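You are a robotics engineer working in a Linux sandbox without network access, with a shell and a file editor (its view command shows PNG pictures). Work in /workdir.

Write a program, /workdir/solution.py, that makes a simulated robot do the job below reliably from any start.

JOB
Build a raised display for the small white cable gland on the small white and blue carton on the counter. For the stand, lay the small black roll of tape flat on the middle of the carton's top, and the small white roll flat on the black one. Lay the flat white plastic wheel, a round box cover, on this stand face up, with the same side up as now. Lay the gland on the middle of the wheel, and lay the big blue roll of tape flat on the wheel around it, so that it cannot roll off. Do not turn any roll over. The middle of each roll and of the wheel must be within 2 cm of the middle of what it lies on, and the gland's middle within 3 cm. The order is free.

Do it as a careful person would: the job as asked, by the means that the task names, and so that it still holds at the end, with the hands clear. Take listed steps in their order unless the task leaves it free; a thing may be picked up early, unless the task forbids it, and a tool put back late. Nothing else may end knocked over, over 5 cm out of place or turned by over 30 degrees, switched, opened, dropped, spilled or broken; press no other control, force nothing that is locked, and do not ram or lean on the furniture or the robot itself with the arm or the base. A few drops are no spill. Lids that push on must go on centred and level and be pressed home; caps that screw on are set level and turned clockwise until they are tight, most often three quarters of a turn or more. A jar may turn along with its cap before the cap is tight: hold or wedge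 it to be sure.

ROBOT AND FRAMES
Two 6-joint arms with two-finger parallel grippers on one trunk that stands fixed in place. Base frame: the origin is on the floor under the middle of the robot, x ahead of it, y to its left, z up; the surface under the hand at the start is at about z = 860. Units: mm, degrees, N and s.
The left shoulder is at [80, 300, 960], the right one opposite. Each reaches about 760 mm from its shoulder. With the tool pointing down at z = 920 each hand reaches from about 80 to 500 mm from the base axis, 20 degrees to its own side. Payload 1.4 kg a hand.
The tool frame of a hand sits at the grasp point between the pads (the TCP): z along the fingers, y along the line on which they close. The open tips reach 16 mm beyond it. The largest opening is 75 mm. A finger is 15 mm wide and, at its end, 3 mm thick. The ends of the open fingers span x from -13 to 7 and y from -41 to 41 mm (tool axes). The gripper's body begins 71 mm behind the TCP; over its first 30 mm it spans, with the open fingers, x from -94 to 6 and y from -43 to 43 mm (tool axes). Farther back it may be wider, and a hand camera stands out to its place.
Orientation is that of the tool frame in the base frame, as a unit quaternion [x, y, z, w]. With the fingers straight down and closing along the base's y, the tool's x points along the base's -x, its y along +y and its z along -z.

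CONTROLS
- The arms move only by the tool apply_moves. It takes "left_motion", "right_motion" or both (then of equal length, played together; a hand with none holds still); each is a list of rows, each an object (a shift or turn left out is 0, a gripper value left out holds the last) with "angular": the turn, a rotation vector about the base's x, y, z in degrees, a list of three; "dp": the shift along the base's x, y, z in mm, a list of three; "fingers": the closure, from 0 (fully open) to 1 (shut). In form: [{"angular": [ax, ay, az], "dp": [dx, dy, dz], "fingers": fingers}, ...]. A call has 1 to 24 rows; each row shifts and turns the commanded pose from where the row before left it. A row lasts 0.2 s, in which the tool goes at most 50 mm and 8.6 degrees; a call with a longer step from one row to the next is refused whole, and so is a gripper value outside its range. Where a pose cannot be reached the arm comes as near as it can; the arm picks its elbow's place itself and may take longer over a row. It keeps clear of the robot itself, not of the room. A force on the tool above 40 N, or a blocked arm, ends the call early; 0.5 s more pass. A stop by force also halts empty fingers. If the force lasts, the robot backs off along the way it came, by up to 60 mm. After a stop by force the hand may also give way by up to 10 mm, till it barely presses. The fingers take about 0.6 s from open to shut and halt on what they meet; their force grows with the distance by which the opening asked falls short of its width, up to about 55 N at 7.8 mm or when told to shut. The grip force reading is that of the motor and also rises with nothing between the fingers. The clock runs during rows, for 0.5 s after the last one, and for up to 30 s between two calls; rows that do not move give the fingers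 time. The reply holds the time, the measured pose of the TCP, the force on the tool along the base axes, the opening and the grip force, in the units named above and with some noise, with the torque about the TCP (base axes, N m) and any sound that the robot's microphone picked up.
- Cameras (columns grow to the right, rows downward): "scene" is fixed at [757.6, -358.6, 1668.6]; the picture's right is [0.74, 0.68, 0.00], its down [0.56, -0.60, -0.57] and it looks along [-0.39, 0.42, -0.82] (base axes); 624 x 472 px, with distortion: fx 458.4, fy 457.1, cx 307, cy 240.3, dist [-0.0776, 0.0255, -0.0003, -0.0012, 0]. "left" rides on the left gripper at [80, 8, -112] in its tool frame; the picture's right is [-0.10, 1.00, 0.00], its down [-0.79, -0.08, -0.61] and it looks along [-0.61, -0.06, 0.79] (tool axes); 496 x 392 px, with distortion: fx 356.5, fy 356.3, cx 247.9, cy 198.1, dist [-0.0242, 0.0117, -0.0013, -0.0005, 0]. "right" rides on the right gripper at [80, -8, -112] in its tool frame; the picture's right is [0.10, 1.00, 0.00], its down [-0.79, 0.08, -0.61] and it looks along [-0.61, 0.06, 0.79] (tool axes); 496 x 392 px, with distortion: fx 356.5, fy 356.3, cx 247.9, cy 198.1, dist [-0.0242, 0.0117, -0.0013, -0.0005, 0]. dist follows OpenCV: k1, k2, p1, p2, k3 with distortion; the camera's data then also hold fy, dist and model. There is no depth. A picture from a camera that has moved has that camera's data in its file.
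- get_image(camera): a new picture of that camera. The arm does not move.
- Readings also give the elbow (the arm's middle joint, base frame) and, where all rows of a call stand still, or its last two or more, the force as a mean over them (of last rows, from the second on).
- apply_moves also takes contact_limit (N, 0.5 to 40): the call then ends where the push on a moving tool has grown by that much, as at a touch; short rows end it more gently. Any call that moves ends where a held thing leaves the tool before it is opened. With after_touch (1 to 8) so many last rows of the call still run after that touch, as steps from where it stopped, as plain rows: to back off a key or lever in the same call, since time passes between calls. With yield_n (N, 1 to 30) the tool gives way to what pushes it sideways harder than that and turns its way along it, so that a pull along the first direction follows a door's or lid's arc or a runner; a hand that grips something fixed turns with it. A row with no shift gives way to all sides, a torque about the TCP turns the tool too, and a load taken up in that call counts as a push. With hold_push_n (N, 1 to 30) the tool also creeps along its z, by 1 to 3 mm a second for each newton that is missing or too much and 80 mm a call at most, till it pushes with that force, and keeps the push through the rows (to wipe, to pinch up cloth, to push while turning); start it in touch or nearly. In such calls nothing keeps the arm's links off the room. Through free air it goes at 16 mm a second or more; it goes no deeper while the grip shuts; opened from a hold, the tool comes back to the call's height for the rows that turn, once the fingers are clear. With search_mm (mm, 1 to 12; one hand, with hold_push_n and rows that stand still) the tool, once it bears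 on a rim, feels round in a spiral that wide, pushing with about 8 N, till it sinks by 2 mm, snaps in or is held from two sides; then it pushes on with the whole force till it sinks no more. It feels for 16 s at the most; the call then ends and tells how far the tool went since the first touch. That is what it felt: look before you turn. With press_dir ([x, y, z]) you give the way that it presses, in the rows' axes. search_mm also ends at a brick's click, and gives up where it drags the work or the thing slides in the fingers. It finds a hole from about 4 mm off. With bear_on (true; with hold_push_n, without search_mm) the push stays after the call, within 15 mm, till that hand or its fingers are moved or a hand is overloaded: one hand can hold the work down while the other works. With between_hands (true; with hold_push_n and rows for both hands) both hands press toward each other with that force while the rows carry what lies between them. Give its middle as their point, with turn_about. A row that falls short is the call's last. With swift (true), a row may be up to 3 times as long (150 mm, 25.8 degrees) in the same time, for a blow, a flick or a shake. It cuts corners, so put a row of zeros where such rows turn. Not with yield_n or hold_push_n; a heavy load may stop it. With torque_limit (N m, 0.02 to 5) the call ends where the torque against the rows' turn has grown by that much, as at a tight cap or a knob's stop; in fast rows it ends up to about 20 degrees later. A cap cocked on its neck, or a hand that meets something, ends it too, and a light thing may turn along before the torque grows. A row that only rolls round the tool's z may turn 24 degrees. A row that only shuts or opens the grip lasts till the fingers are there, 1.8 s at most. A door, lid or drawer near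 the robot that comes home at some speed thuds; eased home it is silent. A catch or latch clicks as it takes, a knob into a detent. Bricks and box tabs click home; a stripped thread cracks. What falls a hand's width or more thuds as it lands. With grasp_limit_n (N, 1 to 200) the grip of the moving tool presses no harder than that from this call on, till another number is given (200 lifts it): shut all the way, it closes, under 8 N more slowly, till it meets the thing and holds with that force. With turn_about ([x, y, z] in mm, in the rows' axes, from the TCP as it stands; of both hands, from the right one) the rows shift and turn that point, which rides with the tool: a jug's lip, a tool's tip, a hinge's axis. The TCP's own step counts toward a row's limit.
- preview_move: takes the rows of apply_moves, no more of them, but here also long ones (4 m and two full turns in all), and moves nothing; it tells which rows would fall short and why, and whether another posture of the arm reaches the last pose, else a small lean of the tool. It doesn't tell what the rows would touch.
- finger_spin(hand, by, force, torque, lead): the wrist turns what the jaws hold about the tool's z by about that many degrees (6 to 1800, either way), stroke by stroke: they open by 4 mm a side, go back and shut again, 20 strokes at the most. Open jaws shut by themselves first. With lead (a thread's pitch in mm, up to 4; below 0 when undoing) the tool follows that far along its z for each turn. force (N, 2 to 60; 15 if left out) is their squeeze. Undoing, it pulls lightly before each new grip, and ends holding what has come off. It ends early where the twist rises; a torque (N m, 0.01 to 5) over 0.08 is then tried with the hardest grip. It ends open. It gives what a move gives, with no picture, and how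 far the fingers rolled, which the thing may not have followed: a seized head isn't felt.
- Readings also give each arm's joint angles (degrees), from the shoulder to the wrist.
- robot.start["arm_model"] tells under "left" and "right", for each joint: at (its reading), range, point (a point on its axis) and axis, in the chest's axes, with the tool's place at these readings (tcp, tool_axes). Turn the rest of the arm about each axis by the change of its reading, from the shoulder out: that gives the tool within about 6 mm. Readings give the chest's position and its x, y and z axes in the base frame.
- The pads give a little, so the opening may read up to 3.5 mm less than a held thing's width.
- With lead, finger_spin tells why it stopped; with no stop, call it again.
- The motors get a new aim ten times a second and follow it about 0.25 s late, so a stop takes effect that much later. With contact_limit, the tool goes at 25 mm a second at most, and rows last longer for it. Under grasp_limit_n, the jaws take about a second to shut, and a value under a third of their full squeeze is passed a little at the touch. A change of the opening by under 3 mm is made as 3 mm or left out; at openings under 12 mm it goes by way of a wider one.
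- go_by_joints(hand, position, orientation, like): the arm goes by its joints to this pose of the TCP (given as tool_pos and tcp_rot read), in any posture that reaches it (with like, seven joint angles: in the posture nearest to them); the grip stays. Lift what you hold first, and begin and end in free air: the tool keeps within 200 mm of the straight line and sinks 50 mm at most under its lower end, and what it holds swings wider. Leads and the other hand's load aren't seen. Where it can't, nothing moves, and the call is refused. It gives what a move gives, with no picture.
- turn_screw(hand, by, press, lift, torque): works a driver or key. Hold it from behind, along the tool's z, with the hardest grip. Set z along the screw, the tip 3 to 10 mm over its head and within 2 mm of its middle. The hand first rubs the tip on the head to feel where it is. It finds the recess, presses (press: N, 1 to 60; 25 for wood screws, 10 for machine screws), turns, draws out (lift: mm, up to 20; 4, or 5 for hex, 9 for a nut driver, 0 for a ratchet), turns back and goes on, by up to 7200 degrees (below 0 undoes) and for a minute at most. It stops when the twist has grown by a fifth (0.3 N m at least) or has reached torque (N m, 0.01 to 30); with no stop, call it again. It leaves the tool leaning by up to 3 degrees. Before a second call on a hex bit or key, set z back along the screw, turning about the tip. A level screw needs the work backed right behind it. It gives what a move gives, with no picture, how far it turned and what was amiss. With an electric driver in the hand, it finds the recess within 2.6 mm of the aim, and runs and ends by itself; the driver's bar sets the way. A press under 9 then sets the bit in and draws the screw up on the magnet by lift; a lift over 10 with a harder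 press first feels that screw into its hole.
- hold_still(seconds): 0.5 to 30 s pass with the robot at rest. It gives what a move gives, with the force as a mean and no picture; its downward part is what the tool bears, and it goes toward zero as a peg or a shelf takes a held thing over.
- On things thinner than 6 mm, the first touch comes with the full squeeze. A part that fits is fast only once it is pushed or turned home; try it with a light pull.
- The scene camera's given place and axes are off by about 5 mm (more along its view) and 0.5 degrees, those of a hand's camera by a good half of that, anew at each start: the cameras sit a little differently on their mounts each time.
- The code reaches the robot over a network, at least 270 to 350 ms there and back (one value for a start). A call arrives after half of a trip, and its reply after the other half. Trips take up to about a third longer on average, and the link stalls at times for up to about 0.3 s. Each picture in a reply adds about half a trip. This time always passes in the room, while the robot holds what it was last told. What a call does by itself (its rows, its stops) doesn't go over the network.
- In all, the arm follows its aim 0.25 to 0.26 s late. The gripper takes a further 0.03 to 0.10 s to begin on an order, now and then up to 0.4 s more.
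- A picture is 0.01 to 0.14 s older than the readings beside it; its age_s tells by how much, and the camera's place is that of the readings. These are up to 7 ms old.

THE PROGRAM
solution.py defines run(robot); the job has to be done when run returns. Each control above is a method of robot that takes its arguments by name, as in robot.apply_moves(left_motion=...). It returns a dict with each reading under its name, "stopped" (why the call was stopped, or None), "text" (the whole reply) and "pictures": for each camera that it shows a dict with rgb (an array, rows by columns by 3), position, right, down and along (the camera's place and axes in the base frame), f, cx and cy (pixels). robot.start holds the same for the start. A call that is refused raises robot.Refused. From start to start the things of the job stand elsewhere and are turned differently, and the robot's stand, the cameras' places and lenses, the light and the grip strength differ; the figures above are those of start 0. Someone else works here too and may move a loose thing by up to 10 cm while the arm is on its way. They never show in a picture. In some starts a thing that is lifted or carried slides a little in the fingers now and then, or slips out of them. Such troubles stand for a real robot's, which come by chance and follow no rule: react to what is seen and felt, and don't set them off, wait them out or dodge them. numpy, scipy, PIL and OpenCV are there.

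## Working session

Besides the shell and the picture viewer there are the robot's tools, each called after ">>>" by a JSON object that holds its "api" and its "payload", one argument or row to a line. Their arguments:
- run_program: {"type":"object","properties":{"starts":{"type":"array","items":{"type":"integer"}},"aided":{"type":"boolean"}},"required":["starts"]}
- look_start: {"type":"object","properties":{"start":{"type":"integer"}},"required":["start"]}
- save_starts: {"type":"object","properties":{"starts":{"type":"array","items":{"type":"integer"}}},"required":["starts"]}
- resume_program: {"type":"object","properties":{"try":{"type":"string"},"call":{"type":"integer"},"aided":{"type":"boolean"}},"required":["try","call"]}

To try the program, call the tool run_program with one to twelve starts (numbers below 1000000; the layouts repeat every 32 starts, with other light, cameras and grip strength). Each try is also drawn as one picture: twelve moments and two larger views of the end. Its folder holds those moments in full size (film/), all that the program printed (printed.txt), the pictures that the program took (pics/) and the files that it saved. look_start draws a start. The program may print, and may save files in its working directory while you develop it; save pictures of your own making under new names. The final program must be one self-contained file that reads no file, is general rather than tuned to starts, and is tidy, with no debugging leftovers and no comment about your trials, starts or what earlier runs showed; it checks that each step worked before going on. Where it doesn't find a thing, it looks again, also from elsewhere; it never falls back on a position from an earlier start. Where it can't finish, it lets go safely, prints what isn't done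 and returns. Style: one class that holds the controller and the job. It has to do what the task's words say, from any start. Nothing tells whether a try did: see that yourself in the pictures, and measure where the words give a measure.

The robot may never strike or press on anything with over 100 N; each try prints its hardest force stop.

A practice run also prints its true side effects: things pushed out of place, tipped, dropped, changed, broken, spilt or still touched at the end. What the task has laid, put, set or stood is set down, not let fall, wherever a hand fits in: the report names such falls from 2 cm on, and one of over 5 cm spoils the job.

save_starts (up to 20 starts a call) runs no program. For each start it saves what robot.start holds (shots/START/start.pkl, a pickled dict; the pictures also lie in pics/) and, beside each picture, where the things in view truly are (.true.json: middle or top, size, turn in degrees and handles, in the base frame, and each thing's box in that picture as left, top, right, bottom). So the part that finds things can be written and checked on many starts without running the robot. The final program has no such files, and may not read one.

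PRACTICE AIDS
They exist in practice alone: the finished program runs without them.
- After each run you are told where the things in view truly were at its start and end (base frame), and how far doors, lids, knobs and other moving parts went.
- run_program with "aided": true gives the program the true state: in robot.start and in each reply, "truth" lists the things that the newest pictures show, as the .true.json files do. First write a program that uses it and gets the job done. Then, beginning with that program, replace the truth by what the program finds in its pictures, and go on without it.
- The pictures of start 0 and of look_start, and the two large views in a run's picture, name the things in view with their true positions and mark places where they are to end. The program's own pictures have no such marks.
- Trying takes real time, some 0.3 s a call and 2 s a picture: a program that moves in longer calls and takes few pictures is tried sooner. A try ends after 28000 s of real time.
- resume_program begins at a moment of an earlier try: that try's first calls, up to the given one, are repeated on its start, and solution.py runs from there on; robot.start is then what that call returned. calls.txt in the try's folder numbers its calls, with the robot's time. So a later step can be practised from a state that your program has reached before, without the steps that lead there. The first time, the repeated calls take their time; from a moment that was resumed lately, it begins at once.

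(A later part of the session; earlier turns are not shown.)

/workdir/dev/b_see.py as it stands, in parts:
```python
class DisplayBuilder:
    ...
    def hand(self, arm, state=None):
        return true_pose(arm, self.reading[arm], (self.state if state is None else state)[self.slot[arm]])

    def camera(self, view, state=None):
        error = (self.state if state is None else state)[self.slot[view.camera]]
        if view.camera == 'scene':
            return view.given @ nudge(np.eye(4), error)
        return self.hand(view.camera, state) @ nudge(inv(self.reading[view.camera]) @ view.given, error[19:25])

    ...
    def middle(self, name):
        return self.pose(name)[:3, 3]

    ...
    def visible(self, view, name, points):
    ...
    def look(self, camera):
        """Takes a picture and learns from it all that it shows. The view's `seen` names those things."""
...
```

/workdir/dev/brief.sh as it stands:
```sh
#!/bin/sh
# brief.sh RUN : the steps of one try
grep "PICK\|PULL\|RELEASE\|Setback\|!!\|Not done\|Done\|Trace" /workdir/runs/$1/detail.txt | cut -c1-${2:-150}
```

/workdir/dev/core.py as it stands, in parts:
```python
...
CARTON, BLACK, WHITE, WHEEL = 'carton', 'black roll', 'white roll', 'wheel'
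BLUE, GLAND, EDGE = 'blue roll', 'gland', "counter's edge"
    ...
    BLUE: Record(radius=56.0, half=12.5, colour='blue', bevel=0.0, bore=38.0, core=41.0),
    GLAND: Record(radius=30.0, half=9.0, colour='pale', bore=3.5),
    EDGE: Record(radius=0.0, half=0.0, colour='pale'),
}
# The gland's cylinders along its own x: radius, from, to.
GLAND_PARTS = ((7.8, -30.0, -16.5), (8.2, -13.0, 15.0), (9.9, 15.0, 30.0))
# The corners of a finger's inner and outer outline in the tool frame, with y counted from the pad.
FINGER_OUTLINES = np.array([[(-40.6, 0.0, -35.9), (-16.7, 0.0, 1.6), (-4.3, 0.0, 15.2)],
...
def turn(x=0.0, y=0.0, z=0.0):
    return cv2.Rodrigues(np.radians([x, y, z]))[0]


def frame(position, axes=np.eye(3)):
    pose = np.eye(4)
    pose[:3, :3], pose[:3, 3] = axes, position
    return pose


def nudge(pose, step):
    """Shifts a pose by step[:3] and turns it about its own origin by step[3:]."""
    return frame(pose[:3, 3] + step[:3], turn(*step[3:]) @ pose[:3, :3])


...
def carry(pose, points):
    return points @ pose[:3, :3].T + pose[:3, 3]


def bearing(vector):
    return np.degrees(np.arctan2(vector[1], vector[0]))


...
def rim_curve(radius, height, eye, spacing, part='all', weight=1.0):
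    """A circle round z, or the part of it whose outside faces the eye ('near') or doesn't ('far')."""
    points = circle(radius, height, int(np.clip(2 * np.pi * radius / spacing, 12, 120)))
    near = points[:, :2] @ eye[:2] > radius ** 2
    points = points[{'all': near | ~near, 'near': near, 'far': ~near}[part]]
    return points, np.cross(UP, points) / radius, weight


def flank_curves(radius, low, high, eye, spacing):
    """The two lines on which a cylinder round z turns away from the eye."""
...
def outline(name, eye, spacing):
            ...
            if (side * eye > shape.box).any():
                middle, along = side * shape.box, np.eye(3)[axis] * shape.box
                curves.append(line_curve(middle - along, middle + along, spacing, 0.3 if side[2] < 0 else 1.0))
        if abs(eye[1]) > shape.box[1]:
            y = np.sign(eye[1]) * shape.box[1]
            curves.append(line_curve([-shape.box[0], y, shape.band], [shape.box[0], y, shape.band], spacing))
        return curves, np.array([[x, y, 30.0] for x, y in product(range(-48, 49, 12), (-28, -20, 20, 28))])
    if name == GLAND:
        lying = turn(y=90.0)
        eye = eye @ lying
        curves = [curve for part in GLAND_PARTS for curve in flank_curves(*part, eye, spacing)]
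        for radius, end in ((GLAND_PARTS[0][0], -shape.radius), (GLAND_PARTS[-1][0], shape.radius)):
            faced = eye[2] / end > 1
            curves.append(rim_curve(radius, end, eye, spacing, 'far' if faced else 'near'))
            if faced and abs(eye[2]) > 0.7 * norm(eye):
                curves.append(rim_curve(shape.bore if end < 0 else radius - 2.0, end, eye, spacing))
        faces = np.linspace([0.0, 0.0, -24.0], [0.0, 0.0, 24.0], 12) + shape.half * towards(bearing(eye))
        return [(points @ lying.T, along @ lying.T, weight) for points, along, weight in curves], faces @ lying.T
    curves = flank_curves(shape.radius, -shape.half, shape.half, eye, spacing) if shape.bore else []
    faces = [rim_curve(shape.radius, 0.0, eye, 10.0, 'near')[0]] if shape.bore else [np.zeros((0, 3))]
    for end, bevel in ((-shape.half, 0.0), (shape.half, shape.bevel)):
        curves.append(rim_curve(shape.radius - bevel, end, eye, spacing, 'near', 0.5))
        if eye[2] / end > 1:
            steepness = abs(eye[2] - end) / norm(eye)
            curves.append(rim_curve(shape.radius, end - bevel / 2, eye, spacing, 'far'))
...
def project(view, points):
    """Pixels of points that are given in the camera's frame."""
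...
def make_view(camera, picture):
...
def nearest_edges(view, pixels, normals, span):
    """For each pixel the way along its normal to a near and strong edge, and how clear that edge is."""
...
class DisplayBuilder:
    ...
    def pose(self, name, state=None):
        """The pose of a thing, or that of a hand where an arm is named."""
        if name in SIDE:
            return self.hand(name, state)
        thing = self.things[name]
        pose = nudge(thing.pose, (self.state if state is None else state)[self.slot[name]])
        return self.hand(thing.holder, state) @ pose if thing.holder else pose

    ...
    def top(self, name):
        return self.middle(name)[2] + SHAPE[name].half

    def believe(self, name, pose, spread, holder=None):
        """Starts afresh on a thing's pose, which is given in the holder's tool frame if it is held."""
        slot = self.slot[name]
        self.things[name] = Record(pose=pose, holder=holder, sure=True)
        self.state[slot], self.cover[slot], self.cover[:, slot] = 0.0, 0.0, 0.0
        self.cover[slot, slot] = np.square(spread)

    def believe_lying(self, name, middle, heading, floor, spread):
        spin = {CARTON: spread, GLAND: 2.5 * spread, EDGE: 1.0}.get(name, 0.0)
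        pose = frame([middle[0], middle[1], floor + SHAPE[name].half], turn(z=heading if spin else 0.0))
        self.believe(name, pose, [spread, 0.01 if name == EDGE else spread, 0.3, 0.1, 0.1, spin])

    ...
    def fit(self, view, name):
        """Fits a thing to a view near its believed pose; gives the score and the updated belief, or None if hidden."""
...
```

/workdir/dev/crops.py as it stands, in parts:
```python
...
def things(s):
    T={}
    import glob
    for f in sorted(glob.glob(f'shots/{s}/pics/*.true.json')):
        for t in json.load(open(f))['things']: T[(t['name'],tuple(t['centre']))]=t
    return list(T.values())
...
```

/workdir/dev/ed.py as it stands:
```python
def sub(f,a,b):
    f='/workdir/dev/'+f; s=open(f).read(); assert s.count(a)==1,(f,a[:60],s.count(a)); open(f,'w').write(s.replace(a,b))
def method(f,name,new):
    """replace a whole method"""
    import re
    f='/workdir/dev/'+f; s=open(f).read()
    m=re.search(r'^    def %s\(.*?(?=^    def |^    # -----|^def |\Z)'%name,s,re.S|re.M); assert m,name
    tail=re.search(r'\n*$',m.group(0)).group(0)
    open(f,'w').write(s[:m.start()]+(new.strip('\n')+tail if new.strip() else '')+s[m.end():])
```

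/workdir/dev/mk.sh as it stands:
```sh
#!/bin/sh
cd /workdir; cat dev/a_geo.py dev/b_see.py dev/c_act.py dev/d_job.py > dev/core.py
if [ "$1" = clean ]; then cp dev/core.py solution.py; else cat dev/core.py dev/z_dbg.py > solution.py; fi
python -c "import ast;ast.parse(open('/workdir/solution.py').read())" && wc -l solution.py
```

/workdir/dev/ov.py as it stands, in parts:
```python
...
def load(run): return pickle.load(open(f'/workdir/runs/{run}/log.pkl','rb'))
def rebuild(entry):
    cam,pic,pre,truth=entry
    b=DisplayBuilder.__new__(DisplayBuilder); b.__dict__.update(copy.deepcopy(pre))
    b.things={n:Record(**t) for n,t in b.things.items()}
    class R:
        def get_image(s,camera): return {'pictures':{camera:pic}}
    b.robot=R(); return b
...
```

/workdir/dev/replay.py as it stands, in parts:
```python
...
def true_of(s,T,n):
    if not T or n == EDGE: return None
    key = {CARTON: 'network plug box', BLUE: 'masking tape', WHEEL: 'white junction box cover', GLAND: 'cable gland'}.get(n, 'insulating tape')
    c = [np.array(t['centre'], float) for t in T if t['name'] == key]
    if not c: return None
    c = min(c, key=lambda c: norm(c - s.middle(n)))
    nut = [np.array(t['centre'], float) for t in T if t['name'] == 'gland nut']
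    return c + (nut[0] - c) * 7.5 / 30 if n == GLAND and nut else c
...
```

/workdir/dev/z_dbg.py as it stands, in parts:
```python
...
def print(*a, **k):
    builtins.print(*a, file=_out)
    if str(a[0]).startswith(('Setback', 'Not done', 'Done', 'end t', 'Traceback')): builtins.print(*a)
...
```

View /workdir/viz/ov.png

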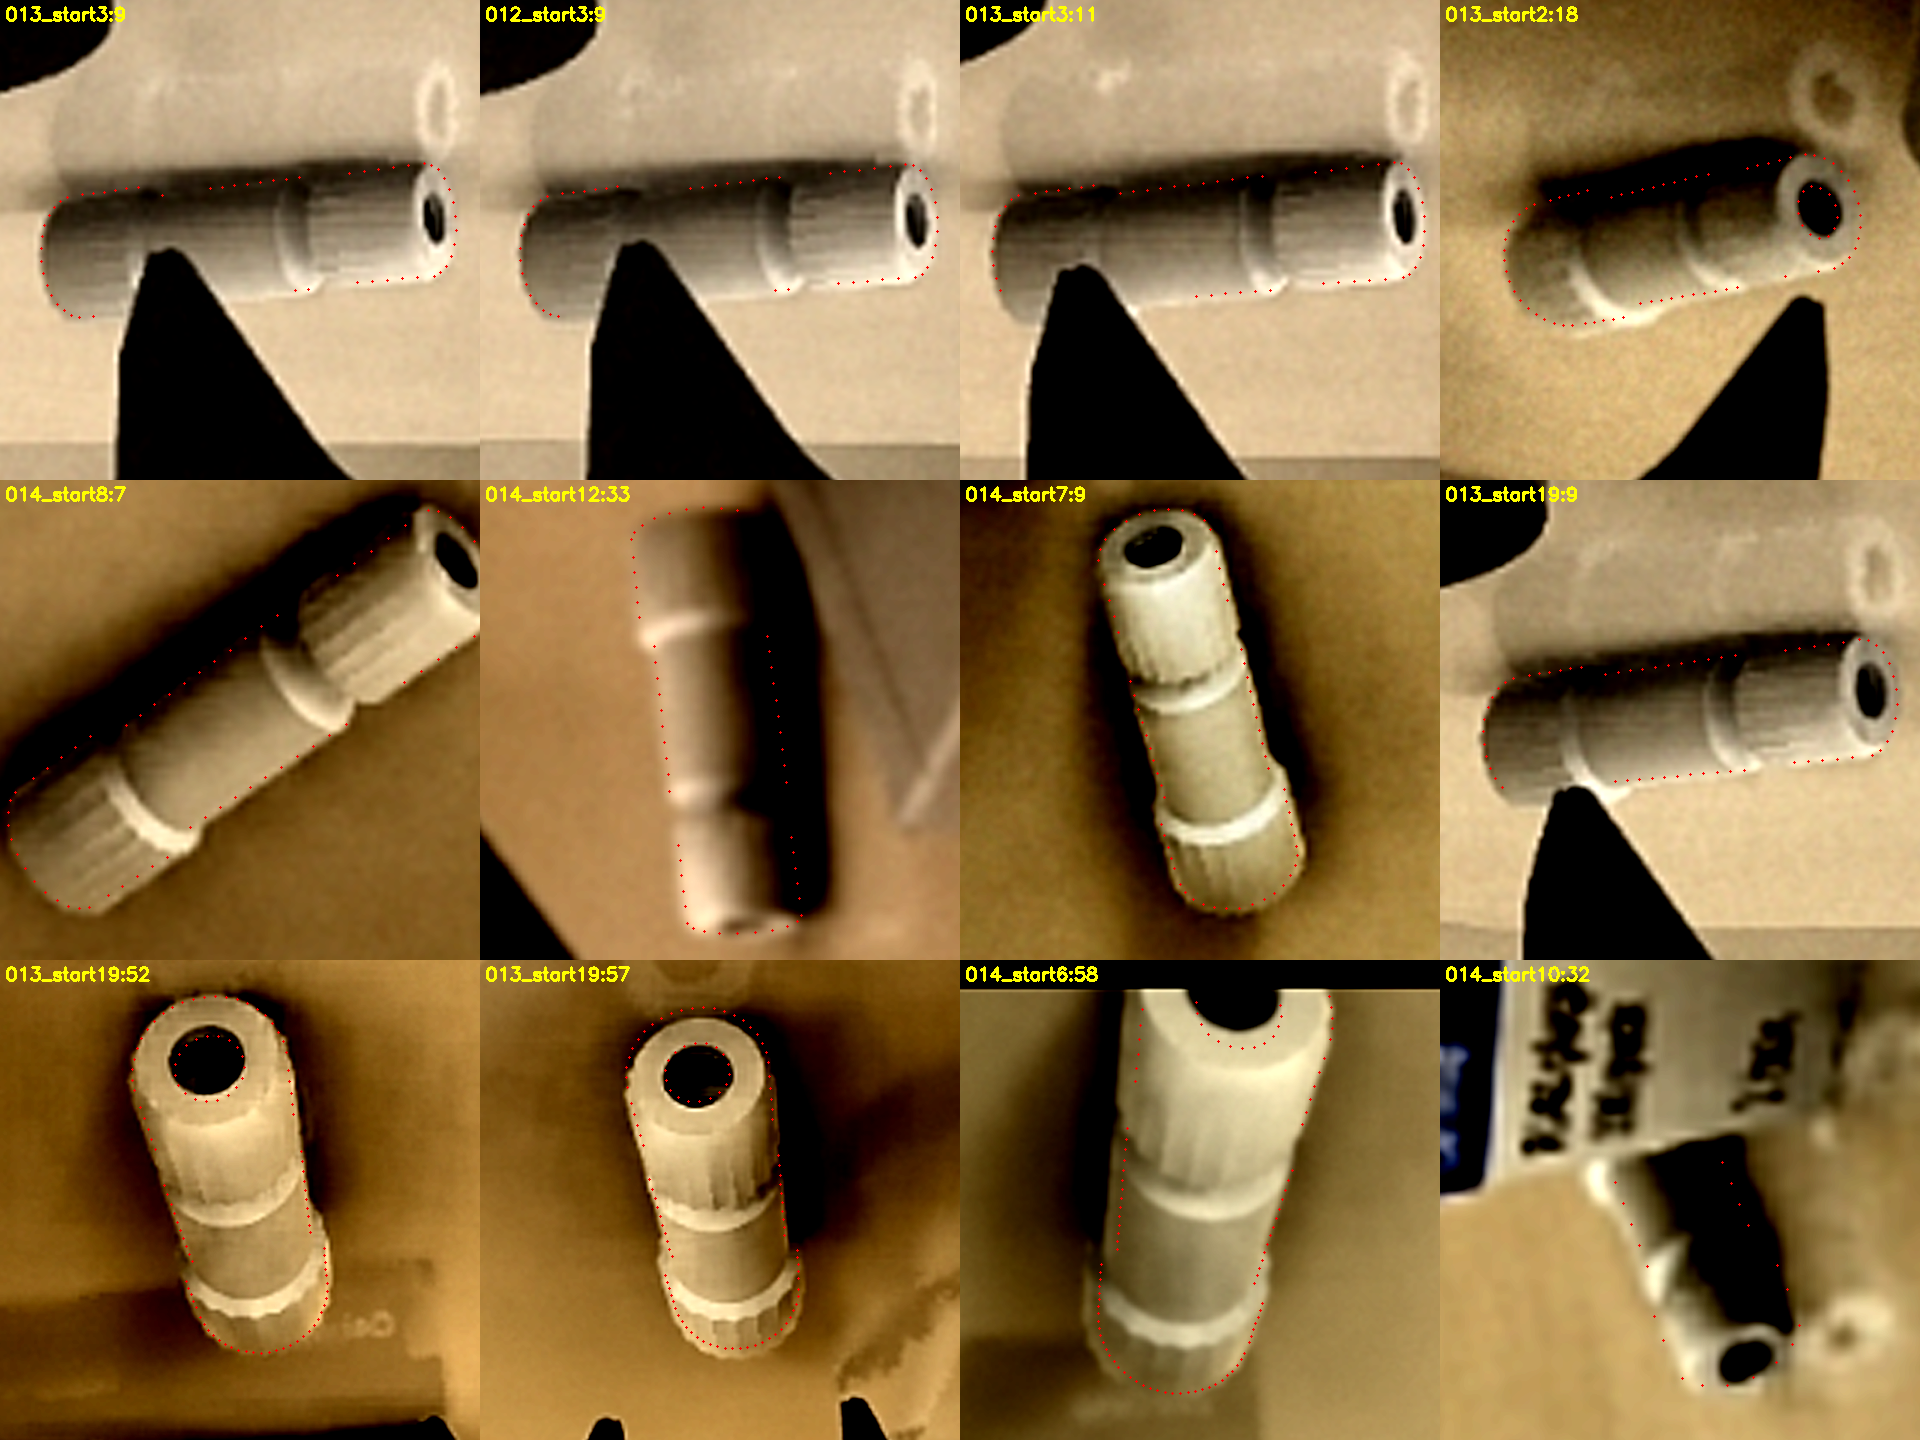

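```bash
cd /workdir; cat > dev/gl3.py <<'E'
import sys,glob,os; sys.path.insert(0,'/workdir/dev')
from ov import *
from replay import true_of
data=[]
for r in sorted(glob.glob('/workdir/runs/01[2-9]*')):
    run=os.path.basename(r)
    try:L=load(run)
    except: continue
    for i,e in enumerate(L):
        if GLAND not in e[2]['things'] or not e[3]: continue
        g=[t for t in e[3] if t['name']=='cable gland']
        if not g: continue
        if e[0]=='scene' and i%6 and not e[2]['things'][GLAND]['holder']: continue
        b=rebuild(e)
        if e[0]!='scene' and norm(b.middle(GLAND)-b.hand(e[0])[:3,3])>260: continue
        v=b.look(e[0]);g=g[0]
        offs=[(b.middle(n)-true_of(b,e[3],n),norm(b.middle(n)-b.middle(GLAND))) for n in v.seen-{GLAND,EDGE} if true_of(b,e[3],n) is not None and not b.things[n].holder]
        if not offs: continue
        w=np.array([1/(60+o[1])**2 for o in offs]);off=w@np.array([o[0] for o in offs])/w.sum();off[2]=0
        R=turn(z=g['yaw']+90)@turn(y=-(g['tilt']-90))
        P=frame(np.array(g['centre'])-7.5*R[:,0]+off,R)
        data.append(dict(run=run,i=i,e=(e[0],e[1],{**{k:x for k,x in b.__dict__.items() if k!='robot'},'things':{n:vars(t) for n,t in b.things.items()}},None),pre=e,P=P,held=bool(b.things[GLAND].holder)))
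print(len(data));pickle.dump(data,open('/workdir/viz/gldata.pkl','wb'))
E
time python dev/gl3.py
```

```text
349
real	2m44.827s
user	3m40.172s
sys	0m0.944s
```

```bash
cd /workdir; cat > dev/gl4.py <<'E'
import sys; sys.path.insert(0,'/workdir/dev')
from ov import *
D=[d for d in pickle.load(open('/workdir/viz/gldata.pkl','rb')) if d['e'][0]!='scene']
names='faceR faceX boreR boreX nutR shR shX bodyR stepR stepX bigR endR endX'.split()
p=np.array([7.0,-30,3.5,-30,7.8,8.2,-12.5,8.2,9.7,15,9.7,9.7,30.])
Y=turn(y=90.)
def curves(p,eye,sp,ref=None):
    q=dict(zip(names,p));r=dict(zip(names,p if ref is None else ref));out=[]
    def rim(R,X,part,tag):
        pts,t,_=rim_curve(r[R],r[X],eye,sp,part);pts=pts*[q[R]/r[R],q[R]/r[R],0]+[0,0,q[X]];out.append((pts,t,tag))
    def fl(R,a,b,tag):
        for pts,t,_ in flank_curves(r[R],a,b,eye,sp): out.append((pts*[q[R]/r[R],q[R]/r[R],1],t,tag))
    faced=eye[2]<-30
    rim('faceR','faceX','near','fn')
    if faced: rim('faceR','faceX','far','ff')
    if faced and -(eye[2]+30)>.3*norm(eye): rim('boreR','boreX','all','bo')
    fl('nutR',-28,-17,'nu');fl('bodyR',-11,14,'bd');fl('bigR',16,29,'bg')
    rim('shR','shX','near','sh');rim('stepR','stepX','near','st');rim('endR','endX','near','en')
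    return out
items=[]
for d in D:
    b=rebuild(d['e']);v=make_view(*d['e'][:2]);C=b.camera(v);T=inv(C)@d['P']@frame([0,0,0],Y)
    if norm(T[:3,3])>330 or not b.visible(v,GLAND,carry(d['P'],np.array([[-30.,0,0],[0,0,5]]))).any(): continue
    items.append(dict(b=b,v=v,C=C,T=T,s=np.zeros(6),held=d['held'],id=d['run']+':%d'%d['i']))
print(len(items))
for it,span in enumerate((5,4,3,2.5,2,2,2)):
    H=np.eye(len(p))*.3;g=np.zeros(len(p));back=[];stat={}
    for I in items:
        v=I['v'];T=I['T']@nudge(np.eye(4),I['s']);eye=inv(T)[:3,3];sp=2.5*norm(eye)/v.focal[0]
        cs=curves(p,eye,sp);pts=np.vstack([c[0] for c in cs]);tan=np.vstack([c[1] for c in cs]);tag=np.concatenate([[c[2]]*len(c[0]) for c in cs])
        vis=I['b'].visible(v,GLAND,carry(I['C']@T,pts))
        px=project(v,carry(T,pts));al=project(v,carry(T,pts+.1*tan))-px;n=al[:,::-1]*[-1,1]/norm(al,axis=1,keepdims=True)
        w,c=nearest_edges(v,px,n,span);c=c*vis
        Jp=np.stack([((project(v,carry(T,np.vstack([k[0] for k in curves(p+.05*e,eye,sp,p)])))-px)*n).sum(1)/.05 for e in np.eye(len(p))],1)
        Js=np.stack([((project(v,carry(I['T']@nudge(np.eye(4),I['s']+.05*e),pts))-px)*n).sum(1)/.05 for e in np.eye(6)],1)
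        W=c/(1+(w/(.5*span))**2)**2/4
        Pr=np.diag(1/np.array([1.5,1.5,1.,1.5,1.5,.1])**2)
        A=Js.T@(Js*W[:,None])+Pr;B=Js.T@(Jp*W[:,None]);a=Js.T@(W*w)-Pr@I['s']
        H+=Jp.T@(Jp*W[:,None])-B.T@np.linalg.solve(A,B);g+=Jp.T@(W*w)-B.T@np.linalg.solve(A,a);back.append((A,B,a))
        for t in set(tag):
            m=(tag==t)&vis
            if m.sum()>2: stat.setdefault((t,I['held']),[]).append((c[m]*np.exp(-(w[m]/1.5)**2)).mean())
    dp=np.linalg.solve(H,g)*(it>0);p=p+dp
    for I,(A,B,a) in zip(items,back): I['s']=I['s']+np.linalg.solve(A,a-B@dp)
    print(' '.join(f'{n}{x:.2f}' for n,x in zip(names,p)))
print({k:round(float(np.mean(x)),2) for k,x in sorted(stat.items())})
S=np.array([I['s'] for I in items]);print(S.mean(0),S.std(0))
E
time python dev/gl4.py
```

```text
91
faceR7.00 faceX-30.00 boreR3.50 boreX-30.00 nutR7.80 shR8.20 shX-12.50 bodyR8.20 stepR9.70 stepX15.00 bigR9.70 endR9.70 endX30.00
faceR7.34 faceX-30.67 boreR3.57 boreX-30.35 nutR8.03 shR8.47 shX-13.23 bodyR8.57 stepR10.06 stepX13.76 bigR10.00 endR9.91 endX28.79
faceR7.46 faceX-30.88 boreR3.63 boreX-30.48 nutR8.23 shR8.60 shX-13.55 bodyR8.72 stepR10.23 stepX13.31 bigR10.20 endR10.08 endX28.45
faceR7.49 faceX-31.01 boreR3.68 boreX-30.60 nutR8.44 shR8.66 shX-13.78 bodyR8.80 stepR10.31 stepX13.06 bigR10.36 endR10.19 endX28.24
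faceR7.50 faceX-31.09 boreR3.71 boreX-30.71 nutR8.58 shR8.69 shX-13.89 bodyR8.84 stepR10.34 stepX12.98 bigR10.48 endR10.25 endX28.15
faceR7.50 faceX-31.14 boreR3.73 boreX-30.79 nutR8.65 shR8.71 shX-13.95 bodyR8.87 stepR10.35 stepX12.94 bigR10.58 endR10.29 endX28.08
faceR7.50 faceX-31.17 boreR3.75 boreX-30.85 nutR8.68 shR8.73 shX-14.00 bodyR8.88 stepR10.35 stepX12.92 bigR10.64 endR10.31 endX28.03
{(np.str_('bd'), False): 0.73, (np.str_('bd'), True): 0.54, (np.str_('bg'), False): 0.74, (np.str_('bg'), True): 0.42, (np.str_('bo'), False): 0.72, (np.str_('bo'), True): 0.74, (np.str_('en'), False): 0.72, (np.str_('en'), True): 0.7, (np.str_('ff'), False): 0.68, (np.str_('ff'), True): 0.73, (np.str_('fn'), False): 0.53, (np.str_('fn'), True): 0.73, (np.str_('nu'), False): 0.81, (np.str_('nu'), True): 0.57, (np.str_('sh'), False): 0.31, (np.str_('sh'), True): 0.44, (np.str_('st'), False): 0.5, (np.str_('st'), True): 0.52}
[ 0.   0.3 -0.  -0.1  0.3 -0. ] [0.5 0.6 0.3 0.7 1.  0. ]
real	0m16.374s
user	0m15.605s
sys	0m0.873s
```

```bash
cd /workdir/dev; cp core.py core_old.py; python - <<'E'
from ed import *
sub('a_geo.py','''# The gland's cylinders along its own x: radius, from, to.
GLAND_PARTS = ((7.8, -30.0, -16.5), (8.2, -13.0, 15.0), (9.9, 15.0, 30.0))
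''','''# The gland along its own x: its cylinders (radius, from, to) and the rims of its ends (radius, place, bore).
GLAND_PARTS = ((8.6, -29.0, -16.5), (8.8, -13.0, 13.0), (10.4, 13.3, 28.5))
GLAND_ENDS = ((7.5, -30.8, 3.7), (10.3, 28.5, 8.0))
''')
sub('a_geo.py',"GLAND: Record(radius=30.0, half=9.0, colour='pale', bore=3.5),","GLAND: Record(radius=30.0, half=9.0, colour='pale'),")
sub('a_geo.py','''        lying = turn(y=90.0)
        eye = eye @ lying
        curves = [curve for part in GLAND_PARTS for curve in flank_curves(*part, eye, spacing)]
        for radius, end in ((GLAND_PARTS[0][0], -shape.radius), (GLAND_PARTS[-1][0], shape.radius)):
            faced = eye[2] / end > 1
            curves.append(rim_curve(radius, end, eye, spacing, 'far' if faced else 'near'))
            if faced and abs(eye[2]) > 0.7 * norm(eye):
                curves.append(rim_curve(shape.bore if end < 0 else radius - 2.0, end, eye, spacing))
''','''        lying = turn(y=88.0)
        eye = eye @ lying
        curves = [curve for part in GLAND_PARTS for curve in flank_curves(*part, eye, spacing)]
        curves.append(rim_curve(*GLAND_PARTS[-1][:2], eye, spacing, 'near', 0.7))
        for radius, end, bore in GLAND_ENDS:
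            faced = eye[2] / end > 1
            curves.append(rim_curve(radius, end, eye, spacing, 'near', 0.5 if faced else 1.0))
            if faced:
                curves.append(rim_curve(radius, end, eye, spacing, 'far'))
            if faced and abs(eye[2] - end) > 0.4 * norm(eye) and spacing < 2.5:
                curves.append(rim_curve(bore, end, eye, spacing))
''')
E
./mk.sh; cat > gl5.py <<'E'
import sys; sys.path.insert(0,'/workdir/dev')
import importlib
sys.modules['core']=importlib.import_module(sys.argv[1])
from ov import *
D=pickle.load(open('/workdir/viz/gldata.pkl','rb'));res={};rng=np.random.default_rng(0)
for d in D:
    b=rebuild(d['e']);v=make_view(*d['e'][:2]);P=d['P'];h=b.things[GLAND].holder
    level=P@frame([0,0,0],turn(y=2.))
    if not h and abs(level[2,0])>.1: continue
    out=[]
    for flip in (0,180):
        Q=level@frame([rng.normal()*2,0,0],turn(z=flip))
        if h: b.believe(GLAND,inv(b.hand(h))@Q,[2.5,.7,2.5,1.5,2,1.5],h)
        else: b.believe_lying(GLAND,Q[:3,3],bearing(Q[:,0]),860 if Q[2,3]<900 else b.top(WHEEL),3.)
        f=b.fit(v,GLAND)
        if f and f.share>.4: out.append((f.score,carry(inv(level),b.pose(GLAND,f.state)[:3,3]),f.share))
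    if len(out)==2:
        dist=norm(b.camera(v)[:3,3]-P[:3,3]);k=('scene' if v.camera=='scene' else 'near' if dist<180 else 'far','held' if h else 'stand' if P[2,3]>900 else 'counter')
        res.setdefault(k,[]).append([out[0][0],out[0][0]-out[1][0],*out[0][1]])
np.set_printoptions(precision=2)
for k,r in sorted(res.items()):
    r=np.array(r);print(k,len(r),'score %.2f min %.2f'%(r[:,0].mean(),r[:,0].min()),'flip %.2f min %.2f wrong %d'%(r[:,1].mean(),r[:,1].min(),(r[:,1]<0).sum()),'err',r[:,2:].mean(0),r[:,2:].std(0),'max %.1f'%abs(r[:,2]).max())
E
(python gl5.py core_old > /tmp/a.txt &  python gl5.py core > /tmp/b.txt; wait); cat /tmp/a.txt; echo; cat /tmp/b.txt
```

```text
1428 solution.py
('far', 'counter') 62 score 0.68 min 0.50 flip 0.15 min -0.07 wrong 6 err [-1.2   0.62 -0.71] [1.18 1.15 0.07] max 3.7
('near', 'counter') 9 score 0.68 min 0.58 flip 0.22 min 0.07 wrong 0 err [-4.13  0.27 -0.49] [2.09 0.7  0.25] max 7.9
('near', 'held') 32 score 0.73 min 0.65 flip 0.26 min 0.15 wrong 0 err [-0.82 -0.01 -0.4 ] [2.1  0.44 1.06] max 6.2
('scene', 'counter') 28 score 0.72 min 0.52 flip 0.10 min -0.05 wrong 6 err [-1.35  1.31 -0.74] [0.97 0.87 0.01] max 3.8
('scene', 'held') 29 score 0.63 min 0.44 flip 0.05 min -0.07 wrong 6 err [-0.14  0.06  0.4 ] [1.23 0.25 0.72] max 5.4
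('scene', 'stand') 2 score 0.70 min 0.67 flip 0.05 min -0.01 wrong 1 err [-0.98  1.8   0.58] [0.14 0.38 0.07] max 1.1

('far', 'counter') 66 score 0.72 min 0.47 flip 0.25 min -0.13 wrong 1 err [-0.22  0.6  -0.67] [1.13 0.91 0.07] max 3.8
('near', 'counter') 9 score 0.82 min 0.72 flip 0.35 min 0.32 wrong 0 err [-1.26  0.48 -0.75] [1.22 0.58 0.21] max 4.3
('near', 'held') 32 score 0.75 min 0.60 flip 0.30 min 0.11 wrong 0 err [-0.61  0.11  0.15] [1.   0.48 0.79] max 2.5
('near', 'stand') 1 score 0.72 min 0.72 flip 0.24 min 0.24 wrong 0 err [-0.54 -0.02  0.55] [0. 0. 0.] max 0.5
('scene', 'counter') 28 score 0.65 min 0.44 flip 0.09 min -0.02 wrong 1 err [ 0.06  1.15 -0.74] [1.24 0.9  0.01] max 2.7
('scene', 'held') 30 score 0.61 min 0.44 flip 0.04 min -0.10 wrong 9 err [0.89 0.09 0.58] [0.6  0.25 0.44] max 2.1
('scene', 'stand') 2 score 0.57 min 0.56 flip 0.03 min 0.00 wrong 0 err [-0.1   0.96  0.58] [0.32 0.28 0.07] max 0.4
```

```bash
cd /workdir/dev; python - <<'E'
from ed import *
sub('a_geo.py',"GLAND: Record(radius=30.0, half=9.0, colour='pale'),","GLAND: Record(radius=30.0, half=9.5, colour='pale'),")
sub('a_geo.py','''        curves.append(rim_curve(*GLAND_PARTS[-1][:2], eye, spacing, 'near', 0.7))
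        for radius, end, bore in GLAND_ENDS:
            faced = eye[2] / end > 1
            curves.append(rim_curve(radius, end, eye, spacing, 'near', 0.5 if faced else 1.0))
            if faced:
                curves.append(rim_curve(radius, end, eye, spacing, 'far'))
            if faced and abs(eye[2] - end) > 0.4 * norm(eye) and spacing < 2.5:
                curves.append(rim_curve(bore, end, eye, spacing))
''','''        curves.append(rim_curve(*GLAND_PARTS[-1][:2], eye, spacing, 'near', 0.7))
        for radius, end, bore in GLAND_ENDS:
            faced = eye[2] / end > 1
            curves.append(rim_curve(radius, end, eye, spacing, 'far' if faced else 'near'))
            if faced and abs(eye[2] - end) > 0.4 * norm(eye) and spacing < 2.5:
                curves += [rim_curve(bore, end, eye, spacing), rim_curve(radius, end, eye, spacing, 'near', 0.5)]
''')
E
./mk.sh; sed "s/GLAND_PARTS = .*/GLAND_PARTS = ((8.2, -29.0, -16.5), (8.5, -13.0, 13.5), (10.1, 13.8, 29.0))/; s/GLAND_ENDS = .*/GLAND_ENDS = ((7.3, -30.3, 3.6), (10.0, 29.0, 8.0))/" core.py > core_b.py
(python gl5.py core > /tmp/a.txt &  python gl5.py core_b > /tmp/b.txt; wait); cat /tmp/a.txt; echo; cat /tmp/b.txt
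```

```text
1426 solution.py
('far', 'counter') 64 score 0.74 min 0.46 flip 0.25 min -0.13 wrong 1 err [-0.73  0.41 -0.21] [1.17 1.07 0.06] max 3.9
('near', 'counter') 9 score 0.82 min 0.72 flip 0.36 min 0.32 wrong 0 err [-1.55  0.5  -0.35] [1.19 0.57 0.21] max 4.5
('near', 'held') 32 score 0.74 min 0.63 flip 0.32 min 0.20 wrong 0 err [-0.57  0.09  0.07] [0.97 0.46 0.8 ] max 2.5
('near', 'stand') 1 score 0.72 min 0.72 flip 0.26 min 0.26 wrong 0 err [-1.43 -0.    1.01] [0. 0. 0.] max 1.4
('scene', 'counter') 29 score 0.67 min 0.46 flip 0.11 min -0.04 wrong 4 err [-0.34  1.16 -0.25] [1.03 0.95 0.01] max 2.8
('scene', 'held') 30 score 0.63 min 0.42 flip 0.06 min -0.13 wrong 4 err [0.41 0.06 0.64] [1.   0.22 0.49] max 3.5
('scene', 'stand') 2 score 0.58 min 0.57 flip 0.04 min 0.01 wrong 0 err [-0.26  0.56  1.07] [0.25 0.12 0.07] max 0.5

('far', 'counter') 64 score 0.71 min 0.46 flip 0.23 min -0.18 wrong 1 err [-1.26  0.3  -0.16] [1.34 1.15 0.1 ] max 6.0
('near', 'counter') 9 score 0.79 min 0.71 flip 0.32 min 0.28 wrong 0 err [-3.18  0.44 -0.16] [1.21 0.61 0.2 ] max 6.3
('near', 'held') 32 score 0.71 min 0.45 flip 0.30 min 0.09 wrong 0 err [-2.83  0.06  0.49] [1.19 0.44 0.77] max 5.9
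('near', 'stand') 1 score 0.66 min 0.66 flip 0.20 min 0.20 wrong 0 err [-1.79  0.05  1.07] [0. 0. 0.] max 1.8
('scene', 'counter') 29 score 0.68 min 0.47 flip 0.10 min -0.03 wrong 3 err [-0.77  1.2  -0.24] [1.02 0.93 0.01] max 3.2
('scene', 'held') 30 score 0.63 min 0.46 flip 0.06 min -0.08 wrong 4 err [0.14 0.05 0.51] [0.69 0.19 0.56] max 2.0
('scene', 'stand') 2 score 0.61 min 0.60 flip 0.07 min 0.03 wrong 0 err [-0.69  1.06  1.08] [0.26 0.29 0.07] max 1.0
```

```bash
cd /workdir; dev/brief.sh 014_start6 220; awk '/PICK.*blue/{p=1} /PICK.*gland/{p=0} p' runs/014_start6/detail.txt | grep -v obst | cut -c1-170 | head -60
```

```text
PICK c26 t68 black roll left at [436.8 115.3 869.5] h-26 p45
RELEASE c57 black roll at [581.5  93.2 930. ] h-21 p44
PICK c65 t132 white roll left at [454.5 272.7 869.5] h-4 p45
RELEASE c92 white roll at [584.2  92.8 949. ] h-21 p43
PULL c100 ('right', 0, 72) inset 80 edge [341.8   0.  860. ] -0.05519936055834299
PICK c126 t235 wheel right at [360.8 -71.9 863.6] h0 p28
RELEASE c158 wheel at [580.4  92.9 962.3] h37 p0
PICK c166 t310 blue roll right at [ 648.9 -184.2  872.5] h11 p35
    !! 192 ['right hand out of reach, approached as far as the arm can: row 2 (row 2: the arm is stretched; short by 3.0 mm and 0.0 degrees)']
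RELEASE c198 blue roll at [ 657.8 -183.2  884.3] h11 p34
Setback: the right arm stopped short: out of reach.
PICK c205 t383 blue roll right at [ 659.3 -180.5  872.6] h11 p35
Setback: the fingers didn't get round the blue roll.
PICK c232 t430 blue roll right at [ 659.5 -180.5  872.6] h11 p35
Setback: the fingers didn't get round the blue roll.
PICK c259 t478 blue roll right at [ 659.5 -180.5  872.6] h11 p35
Setback: the fingers didn't get round the blue roll.
PICK c286 t524 blue roll right at [ 659.5 -180.5  872.6] h11 p35
RELEASE c326 blue roll at [579.8  93.1 979.5] h19 p35
PICK c333 t604 gland left at [562.1 244.  869. ] h13 p45
RELEASE c365 gland at [581.7  94.2 973.6] h-21 p43
Done. Off the middle: black roll 3 mm, white roll 4 mm, wheel 4 mm, blue roll 1 mm, gland 1 mm.
PICK c166 t310 blue roll right at [ 648.9 -184.2  872.5] h11 p35
     settle z916 [ 2.2 -0.6  9. ] n1 [ 0.4 -0.6  1.2  0.1 -0.1 -0.1] lead[-2.1  1.1 -8. ]
  #38 c170 r bu+.89/.8(3,-7,1) 0.2s
     settle z904 [-0.4  0.2  0.9] n0 [-0.4  0.2  0.9 -0.1  0.   0.1] lead[-1.8  0.9 -8.8]
     settle z881 [ 0.4  0.3 -1. ] n0 [ 0.4  0.3 -1.  -0.2  0.   0.1] lead[-2.4  0.7 -7.8]
     gap 19.8 grip [ 7.5 44.8  2.3]
     settle z1018 [-4.4 -3.6 -6.8] n1 [-0.3 -0.5 -2.2 -0.6  0.6  0.1] lead[3.2 3.8 7.5]
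  #39 c177 s ed+.99/.7 ca+.77/.7(2,-6,-0) wh-.54/.3 0.2s
  #40 c178 r bu-.46/.6 wh+.80/.7(2,-6,1) 0.3s
     load 19.1 [0. 0. 0. 0. 0. 0.] sd [2.8 1.1 2.8 2.2 2.8 2.2]
     settle z999 [ 2.   2.1 -4.2] n4 [-0.9 -0.2  0.  -0.1  0.3 -0. ] lead[ 2.5  1.2 14.6]
  #41 c184 s ed+.98/.7 ca+.79/.5(2,-6,-0) wh+.74/.2(0,-7,1) 0.2s
  #42 c185 r bu+.91/.7(1,-7,0) wh+.76/.4(0,-7,1) 0.3s
     load 19.1 [-2.9  1.5  7.3  0.  -7.5 -0. ] sd [0.6 0.5 0.9 3.  0.2 2.4]
     settle z1001 [-0.3 -0.1 10.8] n2 [-1.   0.2 -0.   0.1 -0.   0.2] lead[ 4.   1.3 13.1]
    !! 192 ['right hand out of reach, approached as far as the arm can: row 2 (row 2: the arm is stretched; short by 3.0 mm and 0.0 degrees)']
     settle z916 [-0.1  0.5 11.8] n1 [-0.4  0.6  1.8  0.2 -0.3 -0.1] lead[  0.7  -1.1 -10.3]
     settle z881 [ 3.5  1.2 12.6] n3 [ 1.9  0.4 12.3  0.3 -1.2  0.2] lead[-12.3  -4.9 -22.3]
RELEASE c198 blue roll at [ 657.8 -183.2  884.3] h11 p34
  #43 c202 r bu+.89/.6(1,-7,1) 0.1s
Setback: the right arm stopped short: out of reach.
  #44 c205 s ed+.99/1.0 bu+.82/1.0(2,-7,1) ca+.78/.7(2,-6,-0) wh+.77/1.0(0,-7,1) gl+.57/.9(-6,-6,-1) 0.3s
PICK c205 t383 blue roll right at [ 659.3 -180.5  872.6] h11 p35
     settle z916 [ 3.8  0.9 22. ] n3 [ 0.6 -0.1  8.3 -0.2  0.1 -0.2] lead[ -4.   -0.5 -18.3]
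  #45 c211 r bu+.89/.7(2,-7,1) 0.2s
     settle z904 [ 0.9 -0.7 13.1] n6 [ 0.2  0.   7.6  0.   0.2 -0.2] lead[ -3.4  -1.5 -17.6]
     settle z881 [ 1.2  0.7 12.6] n6 [-0.3  0.3  8.5  0.  -0.   0.1] lead[ -4.5  -1.3 -18.5]
Setback: the fingers didn't get round the blue roll.
  #46 c232 s ed+.99/1.0 bu+.82/1.0(3,-8,1) ca+.78/.7(2,-6,-0) wh+.78/1.0(1,-7,1) gl+.51/.9(-6,-6,-1) 0.3s
PICK c232 t430 blue roll right at [ 659.5 -180.5  872.6] h11 p35
     settle z916 [ 4.8 -0.1 20.7] n3 [-0.6 -0.   9.   0.1 -0.   0.2] lead[ -3.8   0.6 -19. ]
  #47 c238 r bu+.89/.8(2,-7,1) 0.2s
     settle z904 [ 1.2  0.7 12.9] n6 [-0.5  0.6  5.5 -0.1  0.1 -0. ] lead[ -3.1  -1.8 -15.5]
     settle z881 [ 1.9  0.4 11.7] n6 [-0.5  0.2  7.7 -0.1  0.1  0. ] lead[ -4.7  -2.  -17.7]
Setback: the fingers didn't get round the blue roll.
  #48 c259 s ed+.99/1.0 bu+.83/1.0(2,-7,1) ca+.78/.7(2,-6,-0) wh+.77/1.0(1,-7,1) gl+.53/.9(-6,-6,-1) 0.3s
PICK c259 t478 blue roll right at [ 659.5 -180.5  872.6] h11 p35
     settle z916 [ 4.3  0.  19.5] n3 [-0.4  0.1  6.9  0.   0.2  0.1] lead[ -3.8   0.8 -16.9]
  #49 c265 r bu+.89/.8(2,-7,1) 0.2s
     settle z904 [ 1.7  0.9 13.5] n6 [-1.4  0.3  5.2  0.   0.4  0.1] lead[ -3.1  -2.1 -15.2]
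     settle z881 [ 2.1  0.5 11.6] n6 [ 0.3  0.2  7.5  0.1 -0.1  0.1] lead[ -6.   -1.5 -17.5]
Setback: the fingers didn't get round the blue roll.
  #50 c286 s ed+.99/1.0 bu+.82/1.0(2,-7,1) ca+.77/.7(2,-6,-0) wh+.77/1.0(1,-7,1) gl+.53/.8(-6,-6,-1) 0.3s
PICK c286 t524 blue roll right at [ 659.5 -180.5  872.6] h11 p35
     settle z916 [ 4.   0.9 21.7] n3 [-0.  -0.3  7.7  0.   0.  -0. ] lead[ -4.    0.2 -17.7]
  #51 c292 r bu+.90/.8(2,-7,1) 0.2s
     settle z904 [ 1.5  0.3 13.2] n6 [-0.4 -0.1  7.1 -0.2 -0.1  0.2] lead[ -4.1   0.  -17.1]
     settle z881 [ 0.8 -0.2 11.9] n6 [-0.   1.   6.5  0.1  0.1  0.4] lead[ -3.   -0.5 -16.5]
     gap 18.5 grip [13.4 45.8  7.2]
     settle z1025 [ 1.8 -0.7  7.8] n3 [ 0.8  0.2 -3.8 -0.1  0.2 -0.1] lead[-4.2  1.2  5.7]
  #52 c313 s ed+.99/.7 bu+.89/.3(1,-8,4) ca+.78/.6(2,-6,-0) wh+.65/.3(1,-7,1) 0.3s
  #53 c314 r bu+.85/.7(1,-7,0) wh+.82/.4(1,-7,1) 0.3s
     load 18.2 [-3.   1.1  6.   0.5 -2.4 -0.7] sd [0.6 0.5 0.9 1.8 0.2 1.3]
     settle z1006 [-0.7 -0.4 -1.5] n1 [-0.7 -0.8 -0.2 -0.2  0.1 -0.1] lead[-2.9  2.3  7.2]
  #54 c317 s ed+.99/.7 bu+.88/.3(2,-8,1) ca+.77/.6(2,-6,-0) wh+.85/.3(1,-7,1) 0.2s
  #55 c318 r bu+.87/.7(2,-7,-1) wh+.90/.4(1,-7,1) 0.3s
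     load 18.2 [-3.3  1.2  6.9  0.5 -2.6 -0.7] sd [0.6 0.4 0.9 2.  0.2 1.5]
     settle z1007 [-0.8  0.3  3.6] n4 [-0.4 -0.2 -0.2  0.1 -0.  -0. ] lead[-0.9  1.5 -6.7]
     touch n3 [ 0.2 -0.4 -0.  -0.2  0.3 -0.1] lead[-1.   2.  -4.4]
RELEASE c326 blue roll at [579.8  93.1 979.5] h19 p35
```

```bash
cd /workdir; cat > solution.py <<'E'
import numpy as np
def run(robot):
    def mv(rows,**k):
        r=robot.apply_moves(left_motion=rows,**k)
        odd=[l for l in r['text'].split('\n') if not l.startswith(('left_','right_','chest'))]
        print(r['left_tool_pos'],r['left_joint angles'][3],r['stopped'],odd);return r
    mv([{'dp':[0,0,30]}]*4+[{'dp':[0,0,0]}])
    print(robot.preview_move(left_motion=[{'dp':[0,0,0]}])['text'][:500])
    mv([{'angular':[0,-5,0]}]*9+[{'dp':[0,0,0]}])
    mv([{'dp':[25,0,0]}]*12+[{'dp':[0,0,0]}])
    mv([{'dp':[-25,0,0]}]*4+[{'dp':[0,0,0]}])
    mv([{'dp':[25,0,0]}]*8+[{'dp':[0,-10,0]}]*3+[{'dp':[0,0,0]}])
    mv([{'dp':[-25,0,0]}]*4+[{'dp':[0,0,0]}])
    mv([{'dp':[25,0,0]}]*6+[{'dp':[-25,0,0]}]*6+[{'dp':[0,0,0]}])
    print(robot.preview_move(left_motion=[{'dp':[200,0,0]}])['text'][:500])
E
```

```text
(no output)
```

>>> {"api": "run_program", "payload": {
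  "starts": [6],
  "aided": true
}}

```text
start 6: the program ran to its end; ended at 16 s after 9 calls; force stops 0; side effects: none; picture: runs/015_start6/film.png
truly, at the start (base frame, mm): insulating tape middle [435.0, 122.0, 869.0], turned 2.0 degrees; network plug box middle [577.0, 100.0, 890.0], turned 38.0 degrees; insulating tape middle [453.0, 279.0, 869.0], turned -118.0 degrees; white junction box cover middle [420.0, -70.0, 863.0], turned -90.0 degrees; cable gland middle [568.0, 250.0, 870.0], turned -91.0 degrees; masking tape middle [646.0, -177.0, 872.0], turned 169.0 degrees; remote rewind button middle [499.0, -341.0, 882.0], slid to -0.0 (shut 0.0, open 1.0); remote play button middle [499.0, -354.0, 882.0], slid to -0.0 (shut 0.0, open 1.0); remote forward button middle [499.0, -367.0, 882.0], slid to -0.0 (shut 0.0, open 1.0); remote minus button middle [512.0, -342.0, 882.0], slid to -0.0 (shut 0.0, open 1.0); remote zero button middle [512.0, -354.0, 882.0], slid to -0.0 (shut 0.0, open 1.0); remote plus button middle [512.0, -367.0, 882.0], slid to -0.0 (shut 0.0, open 1.0); remote seven button middle [525.0, -342.0, 882.0], slid to -0.0 (shut 0.0, open 1.0); remote eight button middle [525.0, -355.0, 882.0], slid to -0.0 (shut 0.0, open 1.0); remote nine button middle [525.0, -368.0, 882.0], slid to -0.0 (shut 0.0, open 1.0); remote four button middle [538.0, -342.0, 882.0], slid to -0.0 (shut 0.0, open 1.0)
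truly, at the end (base frame, mm): insulating tape middle [435.0, 122.0, 869.0], turned 2.0 degrees; network plug box middle [577.0, 100.0, 890.0], turned 38.0 degrees; insulating tape middle [453.0, 279.0, 869.0], turned -118.0 degrees; white junction box cover middle [420.0, -70.0, 863.0], turned -90.0 degrees; cable gland middle [568.0, 250.0, 870.0], turned -91.0 degrees; masking tape middle [646.0, -177.0, 872.0], turned 169.0 degrees; remote rewind button middle [499.0, -341.0, 882.0], slid to -0.0 (shut 0.0, open 1.0); remote play button middle [499.0, -354.0, 882.0], slid to -0.0 (shut 0.0, open 1.0); remote forward button middle [499.0, -367.0, 882.0], slid to -0.0 (shut 0.0, open 1.0); remote minus button middle [512.0, -342.0, 882.0], slid to -0.0 (shut 0.0, open 1.0); remote zero button middle [512.0, -354.0, 882.0], slid to -0.0 (shut 0.0, open 1.0); remote plus button middle [512.0, -367.0, 882.0], slid to -0.0 (shut 0.0, open 1.0); remote seven button middle [525.0, -342.0, 882.0], slid to -0.0 (shut 0.0, open 1.0); remote eight button middle [525.0, -355.0, 882.0], slid to -0.0 (shut 0.0, open 1.0); remote nine button middle [525.0, -368.0, 882.0], slid to -0.0 (shut 0.0, open 1.0); remote four button middle [538.0, -342.0, 882.0], slid to -0.0 (shut 0.0, open 1.0)
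truly, parts that move: remote rewind button slides from 0 (shut) to 1 (open) mm: -0 at the start, -0 to -0 on the way, -0 at the end; remote play button slides from 0 (shut) to 1 (open) mm: -0 at the start, -0 to -0 on the way, -0 at the end; remote forward button slides from 0 (shut) to 1 (open) mm: -0 at the start, -0 to -0 on the way, -0 at the end; remote minus button slides from 0 (shut) to 1 (open) mm: -0 at the start, -0 to -0 on the way, -0 at the end; remote zero button slides from 0 (shut) to 1 (open) mm: -0 at the start, -0 to -0 on the way, -0 at the end; remote plus button slides from 0 (shut) to 1 (open) mm: -0 at the start, -0 to -0 on the way, -0 at the end; remote seven button slides from 0 (shut) to 1 (open) mm: -0 at the start, -0 to -0 on the way, -0 at the end; remote eight button slides from 0 (shut) to 1 (open) mm: -0 at the start, -0 to -0 on the way, -0 at the end
[404.3, 299.7, 1007.6] 67.6 None ['time_s: 1.7', "left joints allow a turn about the tool's z of: [120.0, -120.0]"]
every row is in reach
[399.5, 299.3, 1005.5] 121.1 None ['time_s: 5.0', "left joints allow a turn about the tool's z of: [120.0, -120.0]"]
[676.2, 299.0, 1019.7] 17.1 None ['time_s: 8.2', 'left hand out of reach, approached as far as the arm can: row 12 (row 12: the arm is stretched; short by 24.0 mm and 0.0 degrees)', "left joints allow a turn about the tool's z of: [20.0, -20.0]"]
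[575.0, 299.0, 992.1] 79.1 None ['time_s: 10.1', "left joints allow a turn about the tool's z of: [120.0, -120.0]"]
[678.3, 298.9, 1019.5] 16.2 None ['time_s: 12.2', 'left hand out of reach, approached as far as the arm can: row 5 (row 5: the arm is stretched; short by 25.0 mm and 0.0 degrees)', "left joints allow a turn about the tool's z of: [120.0, -120.0]"]
[575.3, 299.4, 990.5] 79.4 None ['time_s: 14.0', "left joints allow a turn about the tool's z of: [120.0, -120.0]"]
[677.0, 299.1, 1017.7] 17.8 None ['time_s: 15.8', 'left hand out of reach, approached as far as the arm can: row 5 (row 5: the arm is stretched; short by 24.0 mm and 0.0 degrees)', "left joints allow a turn about the tool's z of: [120.0, -120.0]"]
left hand would fall short: row 1 (row 1: the arm is stretched; short by 200.0 mm and 0.0 degrees; no clear posture reaches the last pose from here)
```

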